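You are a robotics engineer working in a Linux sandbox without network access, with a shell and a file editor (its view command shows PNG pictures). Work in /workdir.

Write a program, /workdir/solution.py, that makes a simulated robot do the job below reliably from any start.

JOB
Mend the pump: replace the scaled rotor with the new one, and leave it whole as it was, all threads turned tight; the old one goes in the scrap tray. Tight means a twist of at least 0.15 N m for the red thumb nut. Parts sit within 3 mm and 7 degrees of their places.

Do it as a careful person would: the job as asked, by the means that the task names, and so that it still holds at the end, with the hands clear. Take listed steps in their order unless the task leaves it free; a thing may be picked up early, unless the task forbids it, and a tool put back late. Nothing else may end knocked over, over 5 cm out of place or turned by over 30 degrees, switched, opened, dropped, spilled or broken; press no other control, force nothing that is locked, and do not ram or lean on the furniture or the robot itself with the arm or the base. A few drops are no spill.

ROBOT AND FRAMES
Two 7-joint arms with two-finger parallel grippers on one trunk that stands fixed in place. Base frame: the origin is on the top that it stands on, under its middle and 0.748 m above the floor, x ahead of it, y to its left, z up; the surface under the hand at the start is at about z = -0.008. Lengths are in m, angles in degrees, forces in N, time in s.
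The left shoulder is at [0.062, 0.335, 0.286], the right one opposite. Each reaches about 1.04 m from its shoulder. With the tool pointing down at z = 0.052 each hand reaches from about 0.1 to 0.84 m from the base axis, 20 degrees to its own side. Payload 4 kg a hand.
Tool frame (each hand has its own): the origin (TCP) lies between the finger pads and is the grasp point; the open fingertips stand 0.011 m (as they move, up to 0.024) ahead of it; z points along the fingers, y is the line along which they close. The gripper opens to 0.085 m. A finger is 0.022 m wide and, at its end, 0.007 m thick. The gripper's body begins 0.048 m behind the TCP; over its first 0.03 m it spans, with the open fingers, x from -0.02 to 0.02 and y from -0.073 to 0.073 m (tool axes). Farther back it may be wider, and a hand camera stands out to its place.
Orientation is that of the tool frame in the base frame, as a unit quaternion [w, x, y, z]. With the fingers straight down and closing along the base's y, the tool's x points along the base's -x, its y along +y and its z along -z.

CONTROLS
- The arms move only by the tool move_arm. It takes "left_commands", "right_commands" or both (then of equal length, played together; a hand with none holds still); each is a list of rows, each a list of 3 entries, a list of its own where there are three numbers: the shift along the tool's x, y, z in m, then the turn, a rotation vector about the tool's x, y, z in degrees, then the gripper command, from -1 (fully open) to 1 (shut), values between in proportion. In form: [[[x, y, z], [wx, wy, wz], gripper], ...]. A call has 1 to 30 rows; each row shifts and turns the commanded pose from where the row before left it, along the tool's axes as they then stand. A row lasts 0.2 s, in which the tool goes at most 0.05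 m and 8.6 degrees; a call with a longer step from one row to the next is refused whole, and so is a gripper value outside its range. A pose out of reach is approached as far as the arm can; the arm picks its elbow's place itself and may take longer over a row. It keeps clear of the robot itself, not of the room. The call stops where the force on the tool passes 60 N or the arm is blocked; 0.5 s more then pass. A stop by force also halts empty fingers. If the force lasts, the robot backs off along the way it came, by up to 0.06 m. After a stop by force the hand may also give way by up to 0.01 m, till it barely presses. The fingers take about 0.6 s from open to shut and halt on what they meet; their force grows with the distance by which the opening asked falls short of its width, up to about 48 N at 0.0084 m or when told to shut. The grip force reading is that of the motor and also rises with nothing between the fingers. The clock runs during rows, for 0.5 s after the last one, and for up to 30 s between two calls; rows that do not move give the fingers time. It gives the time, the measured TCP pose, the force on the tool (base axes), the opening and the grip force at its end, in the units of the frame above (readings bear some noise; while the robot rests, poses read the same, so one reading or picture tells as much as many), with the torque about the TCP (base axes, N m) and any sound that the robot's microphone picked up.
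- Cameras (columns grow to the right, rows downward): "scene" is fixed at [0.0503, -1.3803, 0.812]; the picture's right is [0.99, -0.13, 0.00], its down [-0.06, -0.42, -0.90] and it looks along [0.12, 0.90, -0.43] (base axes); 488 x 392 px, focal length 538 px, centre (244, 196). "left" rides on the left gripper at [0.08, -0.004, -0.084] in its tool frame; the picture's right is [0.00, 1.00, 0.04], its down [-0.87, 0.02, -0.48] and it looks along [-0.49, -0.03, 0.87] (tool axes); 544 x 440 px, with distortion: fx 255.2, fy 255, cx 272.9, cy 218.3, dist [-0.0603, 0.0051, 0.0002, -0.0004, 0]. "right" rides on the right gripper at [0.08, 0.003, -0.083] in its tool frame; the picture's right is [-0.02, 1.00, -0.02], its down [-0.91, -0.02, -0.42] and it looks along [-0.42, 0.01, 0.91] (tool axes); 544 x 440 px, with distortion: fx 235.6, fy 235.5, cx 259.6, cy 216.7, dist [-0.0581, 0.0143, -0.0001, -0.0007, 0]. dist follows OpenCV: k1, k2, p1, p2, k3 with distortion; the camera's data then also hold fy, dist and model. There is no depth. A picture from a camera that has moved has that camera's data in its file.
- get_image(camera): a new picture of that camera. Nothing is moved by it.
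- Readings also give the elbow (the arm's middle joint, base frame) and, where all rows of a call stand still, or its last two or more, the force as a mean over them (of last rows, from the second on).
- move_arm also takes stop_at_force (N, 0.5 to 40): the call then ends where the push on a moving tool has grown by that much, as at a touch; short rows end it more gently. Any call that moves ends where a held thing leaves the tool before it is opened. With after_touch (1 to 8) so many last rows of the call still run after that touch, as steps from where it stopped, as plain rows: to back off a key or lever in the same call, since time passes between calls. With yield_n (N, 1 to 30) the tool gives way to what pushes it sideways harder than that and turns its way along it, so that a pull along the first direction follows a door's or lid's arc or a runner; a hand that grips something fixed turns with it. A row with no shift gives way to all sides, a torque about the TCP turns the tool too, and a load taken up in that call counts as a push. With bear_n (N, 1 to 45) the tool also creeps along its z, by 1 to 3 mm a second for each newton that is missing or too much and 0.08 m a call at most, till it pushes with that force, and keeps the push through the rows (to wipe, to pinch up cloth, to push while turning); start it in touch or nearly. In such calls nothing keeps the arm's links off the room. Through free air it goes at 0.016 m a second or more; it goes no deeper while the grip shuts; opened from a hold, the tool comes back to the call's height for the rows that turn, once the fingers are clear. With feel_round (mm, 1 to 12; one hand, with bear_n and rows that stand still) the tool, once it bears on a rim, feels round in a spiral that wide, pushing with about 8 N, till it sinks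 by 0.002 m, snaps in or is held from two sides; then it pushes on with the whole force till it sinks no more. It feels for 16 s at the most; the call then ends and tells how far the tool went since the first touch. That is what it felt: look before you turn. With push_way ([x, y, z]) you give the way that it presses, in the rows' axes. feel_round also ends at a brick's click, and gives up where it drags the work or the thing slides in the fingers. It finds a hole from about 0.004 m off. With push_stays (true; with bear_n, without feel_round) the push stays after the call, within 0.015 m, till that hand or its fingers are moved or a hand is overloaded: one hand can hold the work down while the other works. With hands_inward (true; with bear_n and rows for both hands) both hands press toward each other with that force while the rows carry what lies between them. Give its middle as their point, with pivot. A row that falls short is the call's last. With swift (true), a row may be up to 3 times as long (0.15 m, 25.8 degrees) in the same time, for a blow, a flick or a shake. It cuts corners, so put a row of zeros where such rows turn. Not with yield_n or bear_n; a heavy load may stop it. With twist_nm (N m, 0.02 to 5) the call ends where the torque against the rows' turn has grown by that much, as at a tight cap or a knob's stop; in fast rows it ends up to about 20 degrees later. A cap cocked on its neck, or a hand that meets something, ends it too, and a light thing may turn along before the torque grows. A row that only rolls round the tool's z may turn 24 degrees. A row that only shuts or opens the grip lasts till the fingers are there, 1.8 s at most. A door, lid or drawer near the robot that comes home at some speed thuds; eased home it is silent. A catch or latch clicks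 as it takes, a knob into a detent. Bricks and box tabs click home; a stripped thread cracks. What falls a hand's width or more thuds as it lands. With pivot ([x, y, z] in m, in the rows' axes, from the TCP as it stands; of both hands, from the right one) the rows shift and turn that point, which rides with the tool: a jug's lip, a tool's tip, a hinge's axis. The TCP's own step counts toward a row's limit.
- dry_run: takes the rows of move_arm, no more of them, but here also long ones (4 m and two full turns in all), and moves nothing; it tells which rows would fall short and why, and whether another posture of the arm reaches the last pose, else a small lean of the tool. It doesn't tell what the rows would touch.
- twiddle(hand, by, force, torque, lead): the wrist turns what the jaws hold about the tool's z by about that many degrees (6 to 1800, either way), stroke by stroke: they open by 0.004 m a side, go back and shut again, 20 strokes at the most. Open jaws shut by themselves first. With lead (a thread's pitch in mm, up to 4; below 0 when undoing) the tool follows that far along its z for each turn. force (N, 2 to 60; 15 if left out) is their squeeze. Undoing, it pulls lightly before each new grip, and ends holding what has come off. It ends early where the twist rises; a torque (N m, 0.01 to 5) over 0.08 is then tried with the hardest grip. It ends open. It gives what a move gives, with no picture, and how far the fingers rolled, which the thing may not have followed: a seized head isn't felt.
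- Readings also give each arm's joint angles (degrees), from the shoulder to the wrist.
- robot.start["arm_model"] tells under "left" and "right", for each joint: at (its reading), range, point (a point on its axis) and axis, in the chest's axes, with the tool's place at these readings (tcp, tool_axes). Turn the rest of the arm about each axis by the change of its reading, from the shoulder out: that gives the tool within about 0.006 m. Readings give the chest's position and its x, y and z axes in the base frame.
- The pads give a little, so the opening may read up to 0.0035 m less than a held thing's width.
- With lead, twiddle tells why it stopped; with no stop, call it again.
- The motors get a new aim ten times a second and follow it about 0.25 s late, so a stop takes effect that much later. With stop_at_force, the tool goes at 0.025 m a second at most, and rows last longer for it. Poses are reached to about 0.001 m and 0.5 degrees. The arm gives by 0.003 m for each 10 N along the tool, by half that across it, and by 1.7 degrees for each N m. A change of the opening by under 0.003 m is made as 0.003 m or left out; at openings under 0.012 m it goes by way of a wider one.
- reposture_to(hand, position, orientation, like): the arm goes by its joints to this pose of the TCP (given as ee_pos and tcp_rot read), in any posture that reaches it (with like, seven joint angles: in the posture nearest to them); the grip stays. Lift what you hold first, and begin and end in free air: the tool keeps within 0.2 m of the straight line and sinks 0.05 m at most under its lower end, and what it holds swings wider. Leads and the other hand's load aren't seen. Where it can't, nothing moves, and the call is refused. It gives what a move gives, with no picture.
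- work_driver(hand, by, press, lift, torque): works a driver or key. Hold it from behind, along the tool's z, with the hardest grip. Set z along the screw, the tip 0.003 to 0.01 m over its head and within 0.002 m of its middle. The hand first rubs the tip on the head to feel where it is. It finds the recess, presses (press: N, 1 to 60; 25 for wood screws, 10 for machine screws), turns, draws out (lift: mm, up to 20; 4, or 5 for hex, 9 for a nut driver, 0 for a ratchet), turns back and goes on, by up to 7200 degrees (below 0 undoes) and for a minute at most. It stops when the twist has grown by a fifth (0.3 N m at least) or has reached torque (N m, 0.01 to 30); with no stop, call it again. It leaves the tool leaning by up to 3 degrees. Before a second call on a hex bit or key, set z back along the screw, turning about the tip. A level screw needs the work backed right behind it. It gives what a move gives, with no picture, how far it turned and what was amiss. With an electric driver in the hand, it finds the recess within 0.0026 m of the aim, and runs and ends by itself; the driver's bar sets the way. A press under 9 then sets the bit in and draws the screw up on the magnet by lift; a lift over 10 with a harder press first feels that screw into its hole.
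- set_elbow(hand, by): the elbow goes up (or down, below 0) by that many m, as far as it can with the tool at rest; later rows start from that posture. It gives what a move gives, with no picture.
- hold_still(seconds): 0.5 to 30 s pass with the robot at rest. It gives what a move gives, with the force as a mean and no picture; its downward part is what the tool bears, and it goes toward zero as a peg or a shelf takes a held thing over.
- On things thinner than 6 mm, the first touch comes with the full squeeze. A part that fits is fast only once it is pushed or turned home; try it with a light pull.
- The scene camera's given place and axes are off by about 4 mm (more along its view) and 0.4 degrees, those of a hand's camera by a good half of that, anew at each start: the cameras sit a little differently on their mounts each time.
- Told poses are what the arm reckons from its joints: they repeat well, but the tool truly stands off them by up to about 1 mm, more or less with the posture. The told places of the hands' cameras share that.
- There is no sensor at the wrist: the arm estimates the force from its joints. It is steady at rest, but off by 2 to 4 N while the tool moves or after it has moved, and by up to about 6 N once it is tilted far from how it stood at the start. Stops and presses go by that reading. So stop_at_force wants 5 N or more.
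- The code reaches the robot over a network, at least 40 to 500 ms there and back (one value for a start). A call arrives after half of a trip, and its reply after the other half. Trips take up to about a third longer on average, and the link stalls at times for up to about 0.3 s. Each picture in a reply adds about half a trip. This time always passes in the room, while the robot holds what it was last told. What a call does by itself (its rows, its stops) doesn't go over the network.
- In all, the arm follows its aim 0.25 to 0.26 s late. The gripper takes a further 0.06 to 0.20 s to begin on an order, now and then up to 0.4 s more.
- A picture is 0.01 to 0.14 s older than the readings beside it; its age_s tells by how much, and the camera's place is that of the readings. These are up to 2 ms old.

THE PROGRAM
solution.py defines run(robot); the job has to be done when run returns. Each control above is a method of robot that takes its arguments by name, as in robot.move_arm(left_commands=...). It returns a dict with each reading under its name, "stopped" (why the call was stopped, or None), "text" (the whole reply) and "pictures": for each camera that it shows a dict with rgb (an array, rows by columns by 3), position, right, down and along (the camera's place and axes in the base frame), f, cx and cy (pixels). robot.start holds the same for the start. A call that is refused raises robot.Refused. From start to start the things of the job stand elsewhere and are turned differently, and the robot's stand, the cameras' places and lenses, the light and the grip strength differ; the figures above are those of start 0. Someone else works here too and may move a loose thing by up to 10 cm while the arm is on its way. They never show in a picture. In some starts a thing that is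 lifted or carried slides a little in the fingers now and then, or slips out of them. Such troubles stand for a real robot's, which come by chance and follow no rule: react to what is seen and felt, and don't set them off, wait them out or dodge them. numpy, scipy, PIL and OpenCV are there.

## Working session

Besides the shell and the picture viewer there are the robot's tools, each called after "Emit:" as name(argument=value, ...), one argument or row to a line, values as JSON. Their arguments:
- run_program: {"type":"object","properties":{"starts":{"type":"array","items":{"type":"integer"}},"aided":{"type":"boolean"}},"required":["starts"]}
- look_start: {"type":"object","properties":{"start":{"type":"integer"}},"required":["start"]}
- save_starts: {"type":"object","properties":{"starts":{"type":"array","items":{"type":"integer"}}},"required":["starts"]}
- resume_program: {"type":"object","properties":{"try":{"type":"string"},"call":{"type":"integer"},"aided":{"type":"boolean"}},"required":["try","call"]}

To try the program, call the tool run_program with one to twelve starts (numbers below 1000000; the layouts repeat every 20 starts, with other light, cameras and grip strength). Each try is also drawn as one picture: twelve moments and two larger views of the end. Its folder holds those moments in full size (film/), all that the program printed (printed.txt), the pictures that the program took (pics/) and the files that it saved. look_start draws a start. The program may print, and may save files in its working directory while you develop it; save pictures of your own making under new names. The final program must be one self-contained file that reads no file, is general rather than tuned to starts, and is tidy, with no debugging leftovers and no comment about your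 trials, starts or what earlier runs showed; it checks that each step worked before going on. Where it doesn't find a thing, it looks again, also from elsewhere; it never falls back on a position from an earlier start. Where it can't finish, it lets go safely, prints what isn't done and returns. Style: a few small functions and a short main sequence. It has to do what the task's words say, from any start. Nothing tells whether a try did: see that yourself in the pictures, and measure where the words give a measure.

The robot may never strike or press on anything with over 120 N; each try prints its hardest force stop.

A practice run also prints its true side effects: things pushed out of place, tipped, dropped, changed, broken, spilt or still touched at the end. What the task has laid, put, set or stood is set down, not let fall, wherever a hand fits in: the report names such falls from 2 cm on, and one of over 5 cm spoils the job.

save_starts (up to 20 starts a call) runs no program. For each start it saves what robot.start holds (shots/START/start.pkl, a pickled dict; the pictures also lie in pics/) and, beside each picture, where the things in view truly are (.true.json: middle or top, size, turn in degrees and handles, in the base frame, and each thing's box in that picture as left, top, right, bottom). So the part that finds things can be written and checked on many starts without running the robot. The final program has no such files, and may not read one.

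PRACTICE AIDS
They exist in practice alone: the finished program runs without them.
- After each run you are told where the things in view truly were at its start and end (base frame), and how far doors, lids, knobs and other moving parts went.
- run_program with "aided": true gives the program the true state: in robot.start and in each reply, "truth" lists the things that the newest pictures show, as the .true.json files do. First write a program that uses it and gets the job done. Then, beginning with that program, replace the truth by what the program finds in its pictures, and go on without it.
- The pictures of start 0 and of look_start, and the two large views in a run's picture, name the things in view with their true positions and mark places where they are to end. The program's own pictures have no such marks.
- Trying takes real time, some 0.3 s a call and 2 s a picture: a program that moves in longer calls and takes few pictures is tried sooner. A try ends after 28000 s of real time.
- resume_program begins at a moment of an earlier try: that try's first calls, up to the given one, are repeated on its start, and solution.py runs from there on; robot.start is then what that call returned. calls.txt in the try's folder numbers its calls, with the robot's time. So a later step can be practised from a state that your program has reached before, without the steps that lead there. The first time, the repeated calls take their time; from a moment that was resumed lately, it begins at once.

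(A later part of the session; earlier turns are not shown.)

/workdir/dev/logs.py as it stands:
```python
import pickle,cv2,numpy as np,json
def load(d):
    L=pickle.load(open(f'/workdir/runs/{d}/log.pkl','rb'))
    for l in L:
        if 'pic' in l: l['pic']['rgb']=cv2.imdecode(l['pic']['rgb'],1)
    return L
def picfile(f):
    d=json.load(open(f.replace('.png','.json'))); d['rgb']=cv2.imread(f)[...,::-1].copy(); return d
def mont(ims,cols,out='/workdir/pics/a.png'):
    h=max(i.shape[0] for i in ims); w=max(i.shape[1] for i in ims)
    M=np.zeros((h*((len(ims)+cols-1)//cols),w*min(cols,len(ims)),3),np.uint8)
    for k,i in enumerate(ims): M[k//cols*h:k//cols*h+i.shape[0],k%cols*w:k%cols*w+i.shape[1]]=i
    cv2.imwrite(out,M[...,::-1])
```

```bash
cd /workdir && cat src/e_job.py && cat src/z_dev.py && cat dev/build.py
```

```text
# ---------------------------------------------------------------- getting to know the work

LOOKOUTS = [(0.5, -0.02, 115), (0.25, -0.08, 105), (0.28, 0.1, 125), (0.3, 0.15, 30), (0.45, 0.0, -60),
            (0.55, -0.2, 30), (0.25, -0.2, 0)]
STILL = 0.002, 0.002, 0.0005, 0, 0, 4, 0


def find_pump(hand):
    """Looks over the table from one place after another. Gives the strainer's rough pose and the views."""
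    views = []
    hand.go(at_height(hand.pose, 0.36))
    for *place, twist in LOOKOUTS:
        hand.go(*hand.swing(hand.over(place, 0.35, twist)))
        views.append(hand.look())
        if len(views) > 2 and (strainer := spot_strainer(views)) is not None:
            return strainer, views
    raise Trouble("the pump was not found")


def measure_pump(hand, strainer, views):
    """Looks at the strainer from all sides and touches its top, which also trues up the camera.

    Gives the pose of the pump's foot and the pump's size against the nominal one.
    """
    slack = dict(slack=(0.01, 0.01, 0.01, 0, 0, 5, 0.05), camera_slack=(0.0015, 0.0015, 0.004, 0.3, 0.3, 0.3))
    for height, twist in ((0.27, 120), (0.27, 0), (0.27, -120), (0.12, -90), (0.12, 0), (0.12, 90)):
        hand.go(*hand.swing(hand.over(strainer[:3, 3], strainer[2, 3] + height, twist)))
        views.append(hand.look())
    strainer = fit(STRAINER.shape, strainer, views[-6:], reaches=(10, 6, 4, 2, 1.5), **slack)
    top = carried(strainer, [0, 0, STRAINER.shape[0].top])
    facing = hand.outward(top) + wrapped(heading(strainer) - hand.outward(top), 180)
    hand.opening = 0.02
    touch = raised(pointing_down(top, facing), fingertip(hand.opening))
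    hand.go(*hand.swing(raised(touch, 0.045)), raised(touch, 0.02))
    close = hand.look()
    if not hand.lower(raised(touch, -0.02)):
        raise Trouble("the pump was not felt where it was seen")
    rise = hand.pose[2, 3] - touch[2, 3]
    note('touch', top, rise, hand.camera.error)
    hand.go(raised(touch, 0.04))
    hand.camera.error = np.zeros(6)
    slack["slack"] = 0.003, 0.003, 0.0001, 0, 0, 2, 0.02
    strainer = fit(STRAINER.shape, raised(strainer, rise), views[-6:] + [close], reaches=(12, 8, 5, 3, 2, 1.5), **slack)
    size = norm(strainer[:, 0])
    note('pump', strainer[:3, 3], size, hand.camera.error, likeness(STRAINER, strainer, [close]))
    foot = strainer[:3, 3] - [0, 0, STRAINER.seat[2, 3] * size]
    return frame(foot, facing + wrapped(heading(strainer) - facing, 180)), size


class Fitter:
    """Finds, takes and puts the parts with one hand."""

    def __init__(self, hand, table, views):
        self.hand, self.table, self.views = hand, table, views
        self.load, self.held = None, None
        for view in views:
            table.add(view)

    # ------------------------------------------------------------ moving about

    def awkwardness(self, tools, gap, part=None):
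        crowding = self.table.crowding(tools, hand_balls(gap), part)
        strain = self.hand.strain(tools) + self.hand.strain(raised(tools, 0.08))
        return 300 * (crowding ** 2).sum(-1) + 1000 * strain

    def travel(self, goal):
        """Goes up, across above everything and round what is tall, and down to the goal."""
        hand = self.hand
        hang = 0.03 if self.load is None else carried(self.held, outline(self.load.shape))[:, 2].max()
        clear = self.table.z + 0.1 + hang
        if norm((goal - hand.pose)[:2, 3]) < 0.008 and norm(turn_vector(inv(goal) @ hand.pose)) < 10:
            return hand.go(goal)
        if hand.pose[2, 3] < clear - 0.003:
            hand.go(at_height(hand.pose, clear), pace=0.02)
        bends = np.array([0, 0.06, -0.06, 0.12, -0.12])
        ways = [hand.swing(at_height(goal, max(clear, goal[2, 3])), bend) for bend in bends]
        costs = np.split(self.awkwardness(np.vstack(ways), hand.opening, self.load), np.cumsum([len(way) for way in ways]))
        hand.go(*ways[np.argmin([cost.max() + abs(bend) for cost, bend in zip(costs, bends)])])
        if distance(hand.pose, goal) > 0.003:
            hand.go(goal, pace=0.02)

    # ------------------------------------------------------------ finding

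    def sees(self, part, view, reach=0.0):
        """Whether the view shows the part where it was, or within reach of there. Notes its pose if so."""
        pose = fit(part.shape, part.pose, [view], np.multiply(STILL, [1, 1, 1, 1, 1, part.symmetry != ROUND, 1]))
        score = likeness(part, pose, [view])
        note('sees', part.name, round(score, 2), ((pose - part.pose)[:3, 3] * 1e3).round(1), part=part, pose=pose)
        if score < part.least:
            pose = locate(part, [view], self.table, part.pose[:3, 3], reach) if reach else None
        if pose is not None:
            turns = np.round(wrapped(heading(part.pose) - heading(pose)) / part.symmetry)
            part.pose = pose @ frame(yaw=turns * part.symmetry)
        return pose is not None

    def search(self, part):
        """Looks for a part from above its last place, and then from all over the table."""
        lookouts = LOOKOUTS if part.pose is None else [(*part.pose[:2, 3], twist) for twist in (0, 110, -110)] + LOOKOUTS
        views = []
        for *place, twist in lookouts:
            self.hand.go(self.hand.over(self.hand.pose[:3, 3], self.table.z + 0.2, self.hand.twist(self.hand.pose)))
            self.travel(self.hand.over(place, self.table.z + 0.32, twist))
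            views.append(self.hand.look())
            self.table.add(views[-1])
            if (pose := locate(part, views[-2:], self.table, (0.4, 0), 0.5)) is not None:
                part.pose = pose
                return
        raise Trouble(f"the {part.name} was not found")

    # ------------------------------------------------------------ planning

    def grasps(self, part, leaning):
        """Ways to take a part, as (tool pose in the part's axes, width)."""
        straight = pointing_down((0, 0, part.hold + fingertip(part.width)), 0), part.width
        if not leaning:
            return [straight]
        block = max(part.shape, key=lambda prism: prism.corner * (not prism.hole))
        width = max(part.width, 2 * block.corner)
        return [straight] + [(pointing_down((0, 0, max(block.top - 0.004, 0.013)), 0, lean) @ frame((0, 0, 0.007 - fingertip(width))), width)
                             for lean in (-25, -15, 15, 25)]

    def plan(self, part, targets, leaning, costs=0.0):
        """The least awkward way to bring the part to one of the targets: (start, grasp, width, target), or None."""
        spins = [frame(yaw=yaw) for yaw in range(0, 360, part.symmetry)]
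        starts = np.array([part.pose] if self.seated(part) else [part.pose @ spin for spin in spins])
        plans = []
        for grasp, width in self.grasps(part, leaning and not self.seated(part)):
            takes, puts = starts @ grasp, targets @ grasp
            rolling = np.abs(self.hand.twist(takes)[:, None] - self.hand.twist(puts)) + np.abs(self.hand.twist(puts)) / 3
            awkward = self.awkwardness(np.vstack([takes, puts]), width + 0.018, part)
            total = awkward[:len(takes), None] + awkward[len(takes):] + costs + rolling / 1500 + (180 - tilt(grasp)) / 5
            start, target = np.unravel_index(total.argmin(), total.shape)
            strain = self.hand.strain(np.array([takes[start], puts[target]])).max()
            plans += [(total.min(), starts[start], grasp, width, targets[target])] * bool(strain < 0.003)
        note('plan', part.name, [(round(p[0], 2), round(tilt(p[2]))) for p in plans])
        return min(plans, key=lambda plan: plan[0])[1:] if plans else None

    def plan_aside(self, part):
        """A way to bring the part to a free place on the table, near the pump."""
        pump = self.table.parts[0].pose
        places = self.table.open_cells(pump[:3, 3], 0.3, 0.015)
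        turns = [frame(yaw=heading(pump) + turn) for turn in (0, -45, 45, -90, 90)]
        targets = np.array([frame(place) @ turn for place in places for turn in turns])
        balls = np.insert(outline(part.shape)[::6] * [1, 1, 0], 3, 0.01, axis=1)
        offside = (np.abs(norm((places - self.hand.shoulder)[:, :2], axis=1) - 0.48) - 0.13).clip(0)
        costs = norm(places - pump[:3, 3], axis=1) + 2 * self.table.beyond_known(places) + 4 * offside
        crowding = self.table.crowding(targets, np.vstack([balls, [0, 0, 0, 0.02]]), part).max(1)
        return self.plan(part, targets, True, np.repeat(costs, len(turns)) + 1500 * crowding ** 2)

    def seated(self, part):
        offset = (part.pose - part.seat)[:3, 3]
        return norm(offset[:2]) < 0.004 and abs(offset[2]) < 0.01

    # ------------------------------------------------------------ taking and putting

    def reach_for(self, part, grasp, width):
        """Brings the open fingers round the part, watching all the way that it stays where it was."""
        hand, planned = self.hand, part.pose
        hand.opening = min(FULL_GAP, width + 0.018)
        for height, reach in ((0.075, 0.16), (0.028, 0.16), (0, 0)):
            goal = raised(part.pose @ grasp, height)
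            if height:
                self.travel(goal)
            elif hand.lower(raised(goal, 0.02), goal, force=8):
                raise Trouble(f"the fingers met something beside the {part.name}")
            if not self.sees(part, hand.look(), reach) or distance(part.pose, planned) > 0.006:
                raise Trouble(f"the {part.name} is not where it was")

    def grip(self, part, width):
        self.hand.jaws(max(0.0, width - part.squeeze))
        if abs(self.hand.gap - width) > 0.004:
            self.hand.jaws(width + 0.018)
            raise Trouble(f"the fingers missed the {part.name}")
        self.load, self.held = part, inv(self.hand.pose) @ part.pose

    def check_hold(self, slack):
        """Sees how the load lies in the fingers."""
        view, part = self.hand.look(), self.load
        part.pose = fit(part.shape, self.hand.pose @ self.held, [view], slack, (6, 4, 2, 1.5))
        score = likeness(part, part.pose, [view])
        note('hold', part.name, round(score, 2), ((inv(self.hand.pose) @ part.pose - self.held)[:3, 3] * 1e3).round(1), round(tilt(part.pose), 1), part=part, pose=part.pose)
        self.held = inv(self.hand.pose) @ part.pose

    def take(self, part, grasp, width):
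        seated = self.seated(part)
        self.reach_for(part, grasp, width)
        self.grip(part, width)
        self.check_hold((0.001, 0.001, 0, 0, 0, 2 * (part.symmetry != ROUND), 0))
        if seated and part.colour is RED:
            part.seat = at_height(part.pose, part.seat[2, 3])
            unscrew(self.hand, part)
        self.hand.go(raised(self.hand.pose, part.entry if seated else 0.012), pace=0.005)

    def put(self, target, entry):
        """Lowers the load till it bears at the target, feeling for the way in if need be, and lets go."""
        hand, part = self.hand, self.load
        self.travel(raised(target @ inv(self.held), entry + 0.018))
        self.check_hold((0.0005, 0.0005, 0.003, 0, 1, part.symmetry != ROUND, 0))
        goal = target @ inv(self.held)
        touched = hand.lower(raised(goal, entry + 0.008), raised(goal, -0.008))
        note('put', part.name, touched, ((hand.pose - goal)[:3, 3] * 1e3).round(1))
        if entry and hand.pose[2, 3] - goal[2, 3] > 0.004:
            hand.play([frame()] * 5, bear_n=8, feel_round=3)
            touched = hand.lower(raised(hand.pose, 0.004), at_height(hand.pose, goal[2, 3] - 0.008))
        if not touched or hand.pose[2, 3] - goal[2, 3] > 0.004:
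            raise Trouble(f"the {part.name} did not come to rest in its place")
        if entry and part.colour is BLACK:
            press_home(hand)
        self.let_go()
        if not self.sees(part, hand.look()):
            raise Trouble(f"the {part.name} did not stay in its place")

    def let_go(self):
        self.load.pose = self.hand.pose @ self.held
        self.load.pose = frame(self.load.pose[:3, 3], heading(self.load.pose))
        self.load = None
        self.hand.jaws(self.hand.gap + 0.016)
        self.hand.go(raised(self.hand.pose, 0.05), pace=0.015)

    def carry(self, part, plan, entry=0.0):
        part.pose, grasp, width, target = plan
        self.take(part, grasp, width)
        self.put(target, entry)

    def persist(self, step, part):
        """Tries a step again where it fails, after freeing the hand and finding the part anew."""
        for tries_left in range(5, -1, -1):
            try:
                return step(part)
            except Trouble as trouble:
                note('TROUBLE', trouble)
                if not tries_left:
                    raise
                if self.load is not None and self.hand.gap > self.hand.opening + 0.001:
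                    self.put(self.plan_aside(part)[3], 0)
                self.load = None
                self.hand.go(at_height(self.hand.pose, max(self.hand.pose[2, 3], self.table.z + 0.15)), pace=0.02)
                self.hand.jaws(FULL_GAP)
                if not self.sees(part, self.hand.look(), 0.25):
                    self.search(part)

    # ------------------------------------------------------------ the steps

    def set_aside(self, part):
        self.carry(part, self.plan_aside(part))

    def scrap(self, part):
        tray = self.table.parts[1]
        self.travel(self.hand.over(tray.pose[:3, 3], self.table.z + 0.2, 0))
        if not self.sees(tray, self.hand.look(), 0.16):
            self.search(tray)
        targets = np.array([tray.pose @ frame((0, 0, TRAY_FLOOR), yaw) for yaw in range(0, 360, 15)])
        if self.plan(part, targets, True) is None:
            self.set_aside(part)
        self.carry(part, self.plan(part, targets, True))

    def put_in(self, part):
        target = raised(part.seat, THREAD_LENGTH * (part.colour is RED))
        if self.plan(part, target[None], False) is None:
            self.set_aside(part)
        self.carry(part, self.plan(part, target[None], False), part.entry)
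        if part.colour is RED:
            self.travel(part.pose @ self.grasps(part, False)[0][0])
            screw_tight(self.hand, part)
            self.hand.go(raised(self.hand.pose, 0.05), pace=0.015)
            part.pose = part.seat
            self.sees(part, self.hand.look())


# ---------------------------------------------------------------- threads and the snap fit

STROKE = 240


def wind_back(hand, nut, way):
    """Lets go of the nut, rolls the wrist back for a new stroke that way (1 tightens) and grips again."""
    hand.jaws(nut.width + 0.0065)
    hand.roll(hand.joints[6] - way * STROKE / 2)
    hand.jaws(nut.width - nut.squeeze)


def unscrew(hand, nut):
    """Turns the nut back until a light pull lifts it."""
    for _ in range(14):
        wind_back(hand, nut, -1)
        hand.roll(-STROKE, THREAD_PITCH)
        before = hand.pose[2, 3]
        hand.play([frame((0, 0, -0.003)), frame()])
        if hand.pose[2, 3] - before > 0.0018:
            return
        hand.play([frame((0, 0, 0.003))])
    raise Trouble("a thumb nut did not come off")


def screw_tight(hand, nut):
    """Turns the nut down until it resists, and makes sure of that with a second, slow try."""
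    for _ in range(16):
        wind_back(hand, nut, 1)
        if hand.roll(STROKE, THREAD_PITCH, twist_nm=0.2):
            hand.jaws(nut.width + 0.0065)
            hand.jaws(nut.width - nut.squeeze)
            if hand.roll(30, pace=2, twist_nm=0.3):
                return hand.jaws(nut.width + 0.0065)
    raise Trouble("a thumb nut did not get tight")


def press_home(hand):
    """Presses harder and harder until the strainer snaps on, then eases off."""
    push = frame((0, 0, 0.003))
    for count in range(1, 16):
        if "snap" in hand.text or hand.force[2] > 50:
            break
        hand.play([push, frame(), frame()])
    hand.play([inv(push)] * (count - 1))


def run(robot):
    hand, idle = Hand(robot, "right"), Hand(robot, "left")
    park(idle)
    rough, views = find_pump(hand)
    pump, size = measure_pump(hand, rough, views)
    body, old, new, *outer = [part.sized(pump, size) for part in (BODY, OLD_ROTOR, NEW_ROTOR, STRAINER, RING, *NUTS, COVER)]
    tray = replace(TRAY)
    for part in body, old, *outer:
        part.pose = part.seat
    table = Table(pump[2, 3], [(0, 0), hand.shoulder[:2], idle.shoulder[:2]], [body, tray, old, new, *outer])
    fitter = Fitter(hand, table, views)
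    for part in tray, new:
        part.pose = locate(part, views, table, (0.4, 0), 0.5)
        if part.pose is None:
            fitter.search(part)
    for part in outer:
        fitter.persist(fitter.set_aside, part)
    fitter.persist(fitter.scrap, old)
    for part in new, *outer[::-1]:
        if part.colour is YELLOW:
            part.seat = frame(np.r_[outer[-1].pose[:2, 3], part.seat[2, 3]], heading(pump))
        fitter.persist(fitter.put_in, part)
    hand.go(raised(hand.pose, 0.1))

# ---- dev wrapper
import pickle, traceback, time
np.set_printoptions(suppress=True, precision=4, linewidth=250)
_LOG, _OUT, _ST = [], open('out.txt', 'w'), dict(truth=[], n=0, clock=0)
def note(*a, part=None, pose=None):
    x = ''
    if part is not None:
        if _LOG: _LOG[-1].setdefault('fits', []).append((a[0], part.name, pose, [p.sizes for p in part.shape]))
        key = part.name.split()[0 if 'rotor' in part.name else -1]
        c = carried(pose, [0, 0, max(p.top for p in part.shape) / 2])
        ts = sorted([t for t in _ST['truth'] if key in t['name'] and 'centre' in t], key=lambda t: norm(t['centre'] - c))
        if ts: x = 'ERR %s yaw %.0f tilt %s' % (((c - ts[0]['centre']) * 1e3).round(1), wrapped(heading(pose) - ts[0]['yaw'], part.symmetry), ts[0]['tilt'])
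    print('#%d' % _ST['n'], *a, x, file=_OUT, flush=True)
class _Proxy:
    def __init__(s, r): s.r, s.start, s.Refused = r, r.start, r.Refused
    def __getattr__(s, name):
        def call(**k):
            r = getattr(s.r, name)(**k); _ST['n'] += 1
            if name == 'get_image': _ST['truth'] = r.get('truth') or []; _ST['pic'] = r['pictures'][k['camera']]
            elif 'clock' in r:
                _ST['clock'] = r['clock']
                ex = [l[:230] for l in r['text'].split('\n') if l and not l.startswith(('left_', 'right_', 'chest', 'clock', 'right joints', 'left joints', 'head pan')) and 'mean' not in l]
                print('    .%d' % _ST['n'], r['clock'], len(k.get('right_commands', [])), *['%s=%s' % i for i in k.items() if 'commands' not in i[0]], np.array(r['right_ee_pos']), 'f', np.array(r['right_force']), 'tz', r['right_torque'][2], 'gap', r['right_finger_gap'], 'q', np.round(r['right_joint angles']).astype(int), *(['!!'] + ex if ex else []), file=_OUT, flush=True)
            return r
        return call
_look = Hand.look
def _logged_look(h):
    v = _look(h); p = _ST['pic']
    _LOG.append(dict(tag=_ST['n'], pic=dict(p, rgb=cv2.imencode('.jpg', p['rgb'], [1, 97])[1]), truth=_ST['truth'], p=h.pose[:3, 3], R=h.pose[:3, :3], gap=h.gap, error=h.camera.error.copy()))
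    return v
Hand.look = _logged_look
_run = run
def run(robot):
    t0 = time.process_time()
    try: _run(_Proxy(robot))
    except Exception as e: note('CRASH', traceback.format_exc()); print('CRASH', repr(e))
    finally:
        note('END clock', _ST['clock'], 'cpu', round(time.process_time() - t0), 'pics', len(_LOG)); pickle.dump(_LOG, open('log.pkl', 'wb'))
import glob,sys,re
final=len(sys.argv)>1 and sys.argv[1]=='final'
s=''.join(open(f).read() for f in sorted(glob.glob('/workdir/src/[a-y]_*.py')))
if final: s=''.join(l for l in s.splitlines(True) if not re.match(r'\s*note\(',l))
else: s+=open('/workdir/src/z_dev.py').read()+''.join(open(f).read() for f in sys.argv[1:])
compile(s,'s','exec'); open('/workdir/solution.py','w').write(s); print(len(s.splitlines()),'lines')
```

```bash
cd /workdir && cat dev/vt.py dev/show.py dev/lg.sh && ls dev runs
```

```text
import sys,glob; sys.path.insert(0,'/workdir/dev')
from logs import *
for f in sorted(glob.glob('/workdir/src/[a-y]_*.py')): exec(compile(open(f).read(),f,'exec'))
note=lambda *a,**k: None
np.set_printoptions(suppress=True,precision=4,linewidth=200)
RUNS=[d.split('/')[-2] for d in sorted(glob.glob('/workdir/runs/01[12]_*/log.pkl'))]
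def cam(me=None):
    c=Camera(); c.error=np.zeros(6) if me is None else me; return c
def V(l,me):
    T=np.eye(4); T[:3,:3]=l['R']; T[:3,3]=l['p']; v=View(me,l['pic'],T,l['gap']); v.raw=l['pic']['rgb']; return v
def truth(L,name,upto=None):
    for l in (L if upto is None else L[:upto+1][::-1]):
        for t in l['truth'] or []:
            if t['name']==name and 'centre' in t: return t
def tpose(t,s=1): return frame([*t['centre'][:2],t['foot_top_z'][0]],t['yaw'])@np.diag([s,s,s,1])
def overlay(v,shape,pose,size=300,im=None):
    e=v.visible_edges(shape,pose)
    if len(e)==0: return cv2.resize(v.raw,(size,size))
    h,a=v.trace(e,pose); c=(h.real.min()+h.real.max())/2+1j*(h.imag.min()+h.imag.max())/2
    r=max(np.abs((h-c).real).max(),np.abs((h-c).imag).max())*1.2+4; k=size/2/r
    M=np.array([[k,0,size/2-k*c.real],[0,k,size/2-k*c.imag]]); im=cv2.warpAffine(v.raw,M,(size,size),flags=cv2.INTER_CUBIC)
    im=(255*(im/255.)**0.75).astype(np.uint8)
    for p in (h-c)*k+size/2*(1+1j): cv2.circle(im,(int(p.real*16),int(p.imag*16)),20,(0,255,0),-1,cv2.LINE_AA,4)
    return im
def scale_of(p): return norm(p[:3,0])
from vt import *
L=load(sys.argv[1]); ims=[]; full='-f' in sys.argv
ALL={p.name:p for p in (STRAINER,RING,NUTS[0],COVER,OLD_ROTOR,NEW_ROTOR,TRAY)}
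for a in sys.argv[2:]:
    if a=='-f': continue
    if '_' in a: L=load(a); continue
    for l in L:
        if l['tag']==int(a):
            v=V(l,cam(l['error']))
            if l.get('fits') and not full:
                k,name,pose,sizes=l['fits'][-1]; sh=ALL[name].shape
                im=overlay(v,[p.scaled(sizes[0][0]/sh[0].sizes[0]) for p in sh],pose)
            else: im=v.raw.copy()
            cv2.putText(im,a,(3,14),0,.5,(255,255,0)); ims.append(im)
mont(ims,3 if full else 5)
#!/bin/bash
# lg.sh run from to
awk -v a=$2 -v b=$3 '{n=$1; gsub(/[#.]/,"",n); if (n+0>=a && n+0<=b) print}' /workdir/runs/$1/out.txt | sed -E 's/ \(right hand\)//; s/the commanded pose is now the measured one/cmd=meas/; s/the force on the tool changed.*asked/FORCE/; s/ +/ /g; s/np.float64//g' | cut -c1-${4:-190}
dev:
base0.py
build.py
cal.pkl
e1.py
e10.py
e2.py
e3.py
e4.py
e5.py
e6.py
e7.py
e8.py
e9.py
lay.py
lg.sh
logs.py
mont.py
show.py
t1.py
t2.py
t3.py
t4.py
t5.py
vt.py

runs:
002_start0
004_start0
005_start0
006_start0
007_start0
008_start0
009_start0
010_start0
011_start0
011_start1
011_start2
011_start3
011_start4
011_start5
011_start6
011_start7
011_start8
011_start9
012_start10
012_start12
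012_start13
012_start14
012_start15
012_start16
012_start17
012_start18
012_start19
012_start21
012_start29
012_start51
013_start0
013_start17
```

View /workdir/start0/pics/000_scene.png

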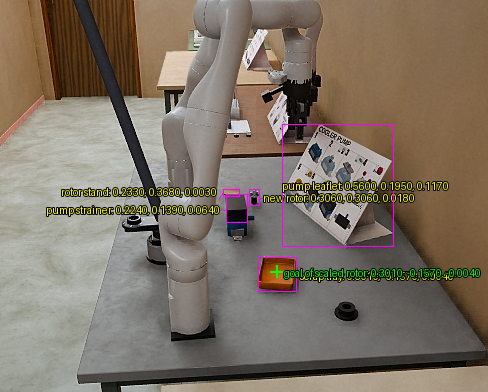

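```bash
cd /workdir && ls runs/013_start17 runs/013_start17/film && grep -v '^    \.' runs/013_start17/out.txt | cut -c1-170 | head -120
```

```text
runs/013_start17:
calls.txt
film
film.png
log.pkl
out.txt
pics
printed.txt
solution.py

runs/013_start17/film:
00_0s.png
01_41s.png
02_79s.png
03_114s.png
04_167s.png
05_219s.png
06_307s.png
07_391s.png
08_539s.png
09_744s.png
10_825s.png
11_964s.png
#23 touch [0.4985 0.043  0.0827] 0.0028785680682525266 [ 0.0003 -0.0007 -0.0018 -0.0833  0.1806  0.0501] 
#24 pump [0.4985 0.043  0.047 ] 0.9410157112370434 [ 0.0006  0.0005 -0.0041 -0.0666  0.173   0.0541] 0.6892406338872499 
#24 locate scrap tray [(0.74, array([ 0.802, -0.054, -0.001])), (0.74, array([ 0.801, -0.054, -0.001])), (0.74, array([ 0.801, -0.054, -0.001])), (0.74, array([ 0.801, -0
#24 locate new rotor [(0.37, array([ 0.672,  0.064, -0.001])), (0.37, array([ 0.672,  0.064, -0.001])), (0.37, array([ 0.672,  0.064, -0.001])), (0.37, array([ 0.672,  0.
#24 plan strainer [(np.float64(1.85), 180)] 
#26 sees strainer 0.74 [-0.1  0.   0.1] ERR [-0.7  0.  -0.6] yaw -0 tilt 0
#28 sees strainer 0.78 [ 0.3  0.1 -0. ] ERR [-0.3  0.1 -0.7] yaw -0 tilt 0
#30 sees strainer 0.79 [-0.2 -0.3  0. ] ERR [-0.5 -0.2 -0.6] yaw -0 tilt 0
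#32 hold strainer 0.69 [ 0.1 -0.3 -0. ] 0.0 ERR [-0.5  0.1 -0.6] yaw -0 tilt 0
#37 hold strainer 0.68 [-0.  -0.4 -0. ] 0.3 ERR [ 0.1 -0.  -0.1] yaw -0 tilt 0
#38 put strainer True [ 0.8  1.1 -0.4] 
#41 sees strainer 0.79 [-0.2 -0.3  0.1] ERR [-0.8 -0.1  0. ] yaw -0 tilt 0
#41 plan filter ring [(np.float64(2.44), 180)] 
#44 sees filter ring 0.76 [ 0. -0.  0.] ERR [-0.5  0.   0.4] yaw -0 tilt 0
#46 sees filter ring 0.77 [ 0.1  0.2 -0.1] ERR [-0.4  0.2  0.2] yaw -0 tilt 0
#48 sees filter ring 0.75 [-0.1 -0.3  0.1] ERR [-0.5 -0.   0.3] yaw -0 tilt 0
#50 hold filter ring 0.58 [ 0.  -0.7  0. ] 0.0 ERR [-0.6 -0.3  0.3] yaw -0 tilt 0
#55 hold filter ring 0.38 [-0.  -0.1  0.3] 0.5 ERR [-0.6  0.2 -0.1] yaw -0 tilt 0
#56 put filter ring True [-0.2 -0.1 -0.9] 
#59 sees filter ring 0.87 [-0.1  0.5  0.2] ERR [-0.8  0.3 -1. ] yaw -0 tilt 0
#59 plan thumb nut [(np.float64(2.24), 180)] 
#62 sees thumb nut 0.68 [ 0.1 -0.2 -0. ] ERR [0.1 0.  0.3] yaw -0 tilt 0
#64 sees thumb nut 0.71 [0.1 0.1 0. ] ERR [0.1 0.1 0.3] yaw -0 tilt 0
#66 sees thumb nut 0.65 [0.1 0.1 0. ] ERR [0.3 0.2 0.3] yaw -0 tilt 0
#68 hold thumb nut 0.52 [-0.2  0.1  0. ] 0.0 ERR [0.1 0.1 0.3] yaw -0 tilt 0
#126 hold thumb nut 0.12 [ 0.  -0.4  2. ] 0.0 ERR [-0.1  0.4 -7.6] yaw 7 tilt 0
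#127 put thumb nut True [ 0.2  0.8 -5.3] 
#130 sees thumb nut 0.69 [-1.6 -1.1  0.2] ERR [-2.9 -1.3 -5.2] yaw 6 tilt 0
#130 plan thumb nut [(np.float64(2.16), 180)] 
#133 sees thumb nut 0.64 [ 0.1  0.1 -0. ] ERR [ 0.1 -0.   0.3] yaw -1 tilt 0
#135 sees thumb nut 0.7 [0.2 0.1 0. ] ERR [0.3 0.1 0.3] yaw -1 tilt 0
#137 sees thumb nut 0.69 [ 0.  -0.4  0.1] ERR [ 0.3 -0.3  0.4] yaw -1 tilt 0
#139 hold thumb nut 0.53 [-0.3 -0.2  0. ] 0.0 ERR [-0.  -0.1  0.4] yaw -1 tilt 0
#197 hold thumb nut 0.46 [-0.1 -0.  -3.9] 0.4 ERR [-0.9 -0.1 -1.7] yaw -7 tilt 0
#198 put thumb nut True [-0.4  0.7  0.9] 
#201 sees thumb nut 0.73 [ 2.5 -0.4 -0.1] ERR [0.5 0.4 0.8] yaw -7 tilt 0
#201 plan cover [(np.float64(3.26), 180)] 
#204 sees cover 0.68 [ 1.  -0.6  0. ] ERR [-0.5  0.4 -0.9] yaw -0 tilt 0
#206 sees cover 0.59 [-0.2 -0.   0. ] ERR [-0.7  0.4 -0.8] yaw -0 tilt 0
#208 sees cover 0.54 [ 0.  -0.4  0.2] ERR [-0.7 -0.  -0.6] yaw -0 tilt 0
#210 hold cover 0.38 [-0.  -0.8  0. ] 0.0 ERR [-0.8 -0.3 -0.6] yaw -0 tilt 0
#215 hold cover 0.26 [ 0.1 -0.2  0.3] 0.3 ERR [-0.8  0.2  0.5] yaw -0 tilt 0
#216 put cover True [ 0.7 -0.  -0.1] 
#219 sees cover 0.73 [-0.1 -0.  -0. ] ERR [-0.1  0.  -0.5] yaw -0 tilt 0
#222 sees scrap tray 0.74 [-0.3 -0.8 -0.2] ERR [1.3 1.8 0. ] yaw 0 tilt 0
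#222 plan scaled rotor [] 
#222 plan scaled rotor [(np.float64(3.65), 180)] 
#224 sees scaled rotor 0.48 [ 0.2 -0.1 -0. ] ERR [-0.3 -0.1  0.1] yaw -0 tilt 0
#226 sees scaled rotor 0.39 [ 0.1 -0.   0. ] ERR [-0.2 -0.1  0.1] yaw -0 tilt 0
#228 sees scaled rotor 0.27 [ 0.4  0.5 -0. ] ERR [0.2 0.4 0.1] yaw -0 tilt 0
#230 hold scaled rotor 0.19 [-1.2 -0.1 -0. ] 0.0 ERR [-1.   0.3  0.1] yaw -1 tilt 0
#235 hold scaled rotor 0.32 [0.1 0.1 1.4] 0.6 ERR [-1.1 -0.3 -1.6] yaw -0 tilt 1
#236 put scaled rotor True [ 0.1  0.3 -1.3] 
#239 sees scaled rotor 0.46 [ 0.1 -0.1 -0. ] ERR [-0.5 -0.6 -1.7] yaw 0 tilt 0
#239 plan scaled rotor [(np.float64(7.91), 155), (np.float64(12.14), 165), (np.float64(8.02), 155)] 
#243 sees scaled rotor 0.42 [0.1 0.  0. ] ERR [-0.4 -0.6 -1.6] yaw 0 tilt 0
#245 sees scaled rotor 0.48 [-0.   0.1  0.1] ERR [-0.5 -0.4 -1.6] yaw 1 tilt 0
#247 sees scaled rotor 0.46 [ 0.2 -0.2  0.1] ERR [-0.2 -0.6 -1.4] yaw 0 tilt 0
#249 hold scaled rotor 0.43 [-0.  -0.4 -0. ] 0.0 ERR [-0.3 -0.1 -1.4] yaw 1 tilt 0
#254 hold scaled rotor 0.46 [ 0.3 -0.4 -1.3] 0.2 ERR [-0.2  0.2  0.3] yaw 0 tilt 0
#255 put scaled rotor True [0.8 0.8 0. ] 
#258 sees scaled rotor 0.42 [ 0.1 -0.2 -0. ] ERR [0.2 0.3 0.6] yaw -0 tilt 0
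#258 plan new rotor [] 
#258 plan new rotor [(np.float64(5.68), 155), (np.float64(3.68), 165), (np.float64(3.73), 165), (np.float64(6.18), 155)] 
#262 sees new rotor 0.51 [ 0.3 -0.2 -0. ] ERR [ 0.3 -0.2 -0.2] yaw 0 tilt 0
#264 sees new rotor 0.48 [-0.  -0.3 -0. ] ERR [ 0.3 -0.5 -0.2] yaw 1 tilt 0
#266 sees new rotor 0.43 [ 0.2  0.1 -0.1] ERR [ 0.5 -0.3 -0.3] yaw 1 tilt 0
#268 hold new rotor 0.41 [-0.   0.1 -0. ] 0.0 ERR [ 0.5 -0.4 -0.3] yaw 0 tilt 0
#273 hold new rotor 0.44 [-0.1 -0.2  0.2] 0.2 ERR [-0.5  0.2 -0.6] yaw -0 tilt 0
#274 put new rotor True [ 0.8  0.5 -0.1] 
#277 sees new rotor 0.52 [-0.4 -0.   0. ] ERR [ 0.  -0.3 -0.5] yaw -0 tilt 0
#277 plan new rotor [(np.float64(3.46), 180)] 
#280 sees new rotor 0.47 [ 0.  -0.2  0. ] ERR [ 0.  -0.5 -0.4] yaw -1 tilt 0
#282 sees new rotor 0.46 [ 0.1 -0.1 -0. ] ERR [ 0.1 -0.5 -0.5] yaw -0 tilt 0
#284 sees new rotor 0.46 [ 0.3 -0.  -0.2] ERR [ 0.5 -0.6 -0.6] yaw -0 tilt 0
#286 hold new rotor 0.43 [-0.3 -0.   0. ] 0.0 ERR [ 0.2 -0.6 -0.6] yaw 1 tilt 0
#291 hold new rotor 0.37 [-0.1 -0.1  0.9] 0.2 ERR [-0.6 -0.1 -1.5] yaw 1 tilt 0
#292 put new rotor True [-0.2  0.1 -1.5] 
#295 sees new rotor 0.46 [-0.1  0.1 -0. ] ERR [-0.6 -0.7 -1.5] yaw 0 tilt 0
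#295 plan cover [(np.float64(3.05), 180)] 
#295 plan cover [(np.float64(3.05), 180)] 
#298 sees cover 0.75 [-0.2 -0.2 -0.1] ERR [-0.3 -0.1 -0.6] yaw -0 tilt 0
#300 sees cover 0.67 [-0.1  0.1  0.1] ERR [-0.3 -0.  -0.5] yaw -0 tilt 0
#302 sees cover 0.65 [0.4 0.  0.3] ERR [ 0.1 -0.  -0.2] yaw -0 tilt 0
#304 hold cover 0.43 [-0.1  0.2 -0. ] 0.0 ERR [-1.  -0.2 -0.2] yaw -0 tilt 0
#309 hold cover 0.34 [0.2 0.1 0.2] 0.3 ERR [-0.3 -0.5  0. ] yaw 0 tilt 0
#310 put cover True [0.6 1.1 0.3] 
#313 sees cover 0.65 [-0.  -0.1  0.2] ERR [-0.   0.  -0.4] yaw -0 tilt 0
#313 plan thumb nut [(np.float64(1.98), 180)] 
#313 plan thumb nut [(np.float64(1.98), 180)] 
#316 sees thumb nut 0.71 [ 0.1 -0.2 -0.1] ERR [0.6 0.2 0.7] yaw -7 tilt 0
#318 sees thumb nut 0.74 [-0.1 -0.1 -0. ] ERR [0.6 0.  0.7] yaw -7 tilt 0
#320 sees thumb nut 0.72 [ 0.2  0.1 -0. ] ERR [0.8 0.1 0.6] yaw -7 tilt 0
#322 hold thumb nut 0.54 [-0.  -0.1 -0. ] 0.0 ERR [0.8 0.2 0.6] yaw -7 tilt 0
#326 hold thumb nut 0.52 [-0.   0.3  0.3] 0.1 ERR [ 0.3 -0.   0.9] yaw -7 tilt 0
#327 put thumb nut True [ 0.8 -0.2 -0.8] 
#330 sees thumb nut 0.68 [-0.5  0.4 -0.1] ERR [0.6 0.  0.5] yaw -6 tilt 0
#396 sees thumb nut 0.7 [-0.1  0.3 -0.1] ERR [-0.1  0.2  0.3] yaw -6 tilt 0
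#396 plan thumb nut [(np.float64(2.09), 180)] 
#396 plan thumb nut [(np.float64(2.09), 180)] 
#399 sees thumb nut 0.71 [0.3 1.  0. ] ERR [-2.7 -0.3 -5.1] yaw 6 tilt 0
#401 sees thumb nut 0.63 [-0.6 -0.   0.2] ERR [-3.2 -0.4 -4.9] yaw 6 tilt 0
#403 sees thumb nut 0.57 [-0.5 -0.1  0.2] ERR [-3.7 -0.4 -4.7] yaw 6 tilt 0
#405 hold thumb nut 0.49 [-0.1  0.4 -0. ] 0.0 ERR [-3.8  0.2 -4.7] yaw 6 tilt 0
#409 hold thumb nut 0.45 [ 0.1 -0.2 -0.1] 0.5 ERR [-3.1 -0.8 -4.7] yaw 7 tilt 0
#410 put thumb nut True [0.4 0.6 1.2] 
#413 sees thumb nut 0.0 [-2.8 -0.1  0.1] ERR [68.9  8.7  8.6] yaw -6 tilt 0
#413 TROUBLE the thumb nut did not stay in its place 
#416 sees thumb nut 0.0 [-2.6 -0.1  0.1] ERR [69.1  8.7  8.6] yaw -6 tilt 0
#416 locate thumb nut [(0.75, array([ 0.585,  0.143, -0.001])), (0.43, array([ 0.33 ,  0.024, -0.001]))] 
#416 plan thumb nut [(np.float64(9.44), 180)] 
#416 plan thumb nut [(np.float64(9.44), 180)] 
#419 sees thumb nut 0.76 [ 0.5 -0.3 -0.1] ERR [-0.1 -0.3 -0.1] yaw -2 tilt 0
#421 sees thumb nut 0.76 [ 0.1  0.1 -0. ] ERR [-0.  -0.2 -0.1] yaw -2 tilt 0
#423 sees thumb nut 0.68 [-0.  -0.2 -0. ] ERR [-0.  -0.4 -0.2] yaw -2 tilt 0
#425 hold thumb nut 0.55 [ 0.1  0.2 -0. ] 0.0 ERR [-0.2 -0.5 -0.2] yaw -2 tilt 0
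#429 hold thumb nut 0.51 [-0.1 -0.1 -0.5] 0.3 ERR [0.6 0.1 0.5] yaw -3 tilt 0
#430 put thumb nut True [ 0.2  0.1 -0.7] 
#433 sees thumb nut 0.72 [-0.1  0.1 -0.1] ERR [0.3 0.3 0.5] yaw -2 tilt 0
#471 sees thumb nut 0.68 [-0.1 -0.3  0. ] ERR [-0.  -0.2 -1.6] yaw 6 tilt 0
```

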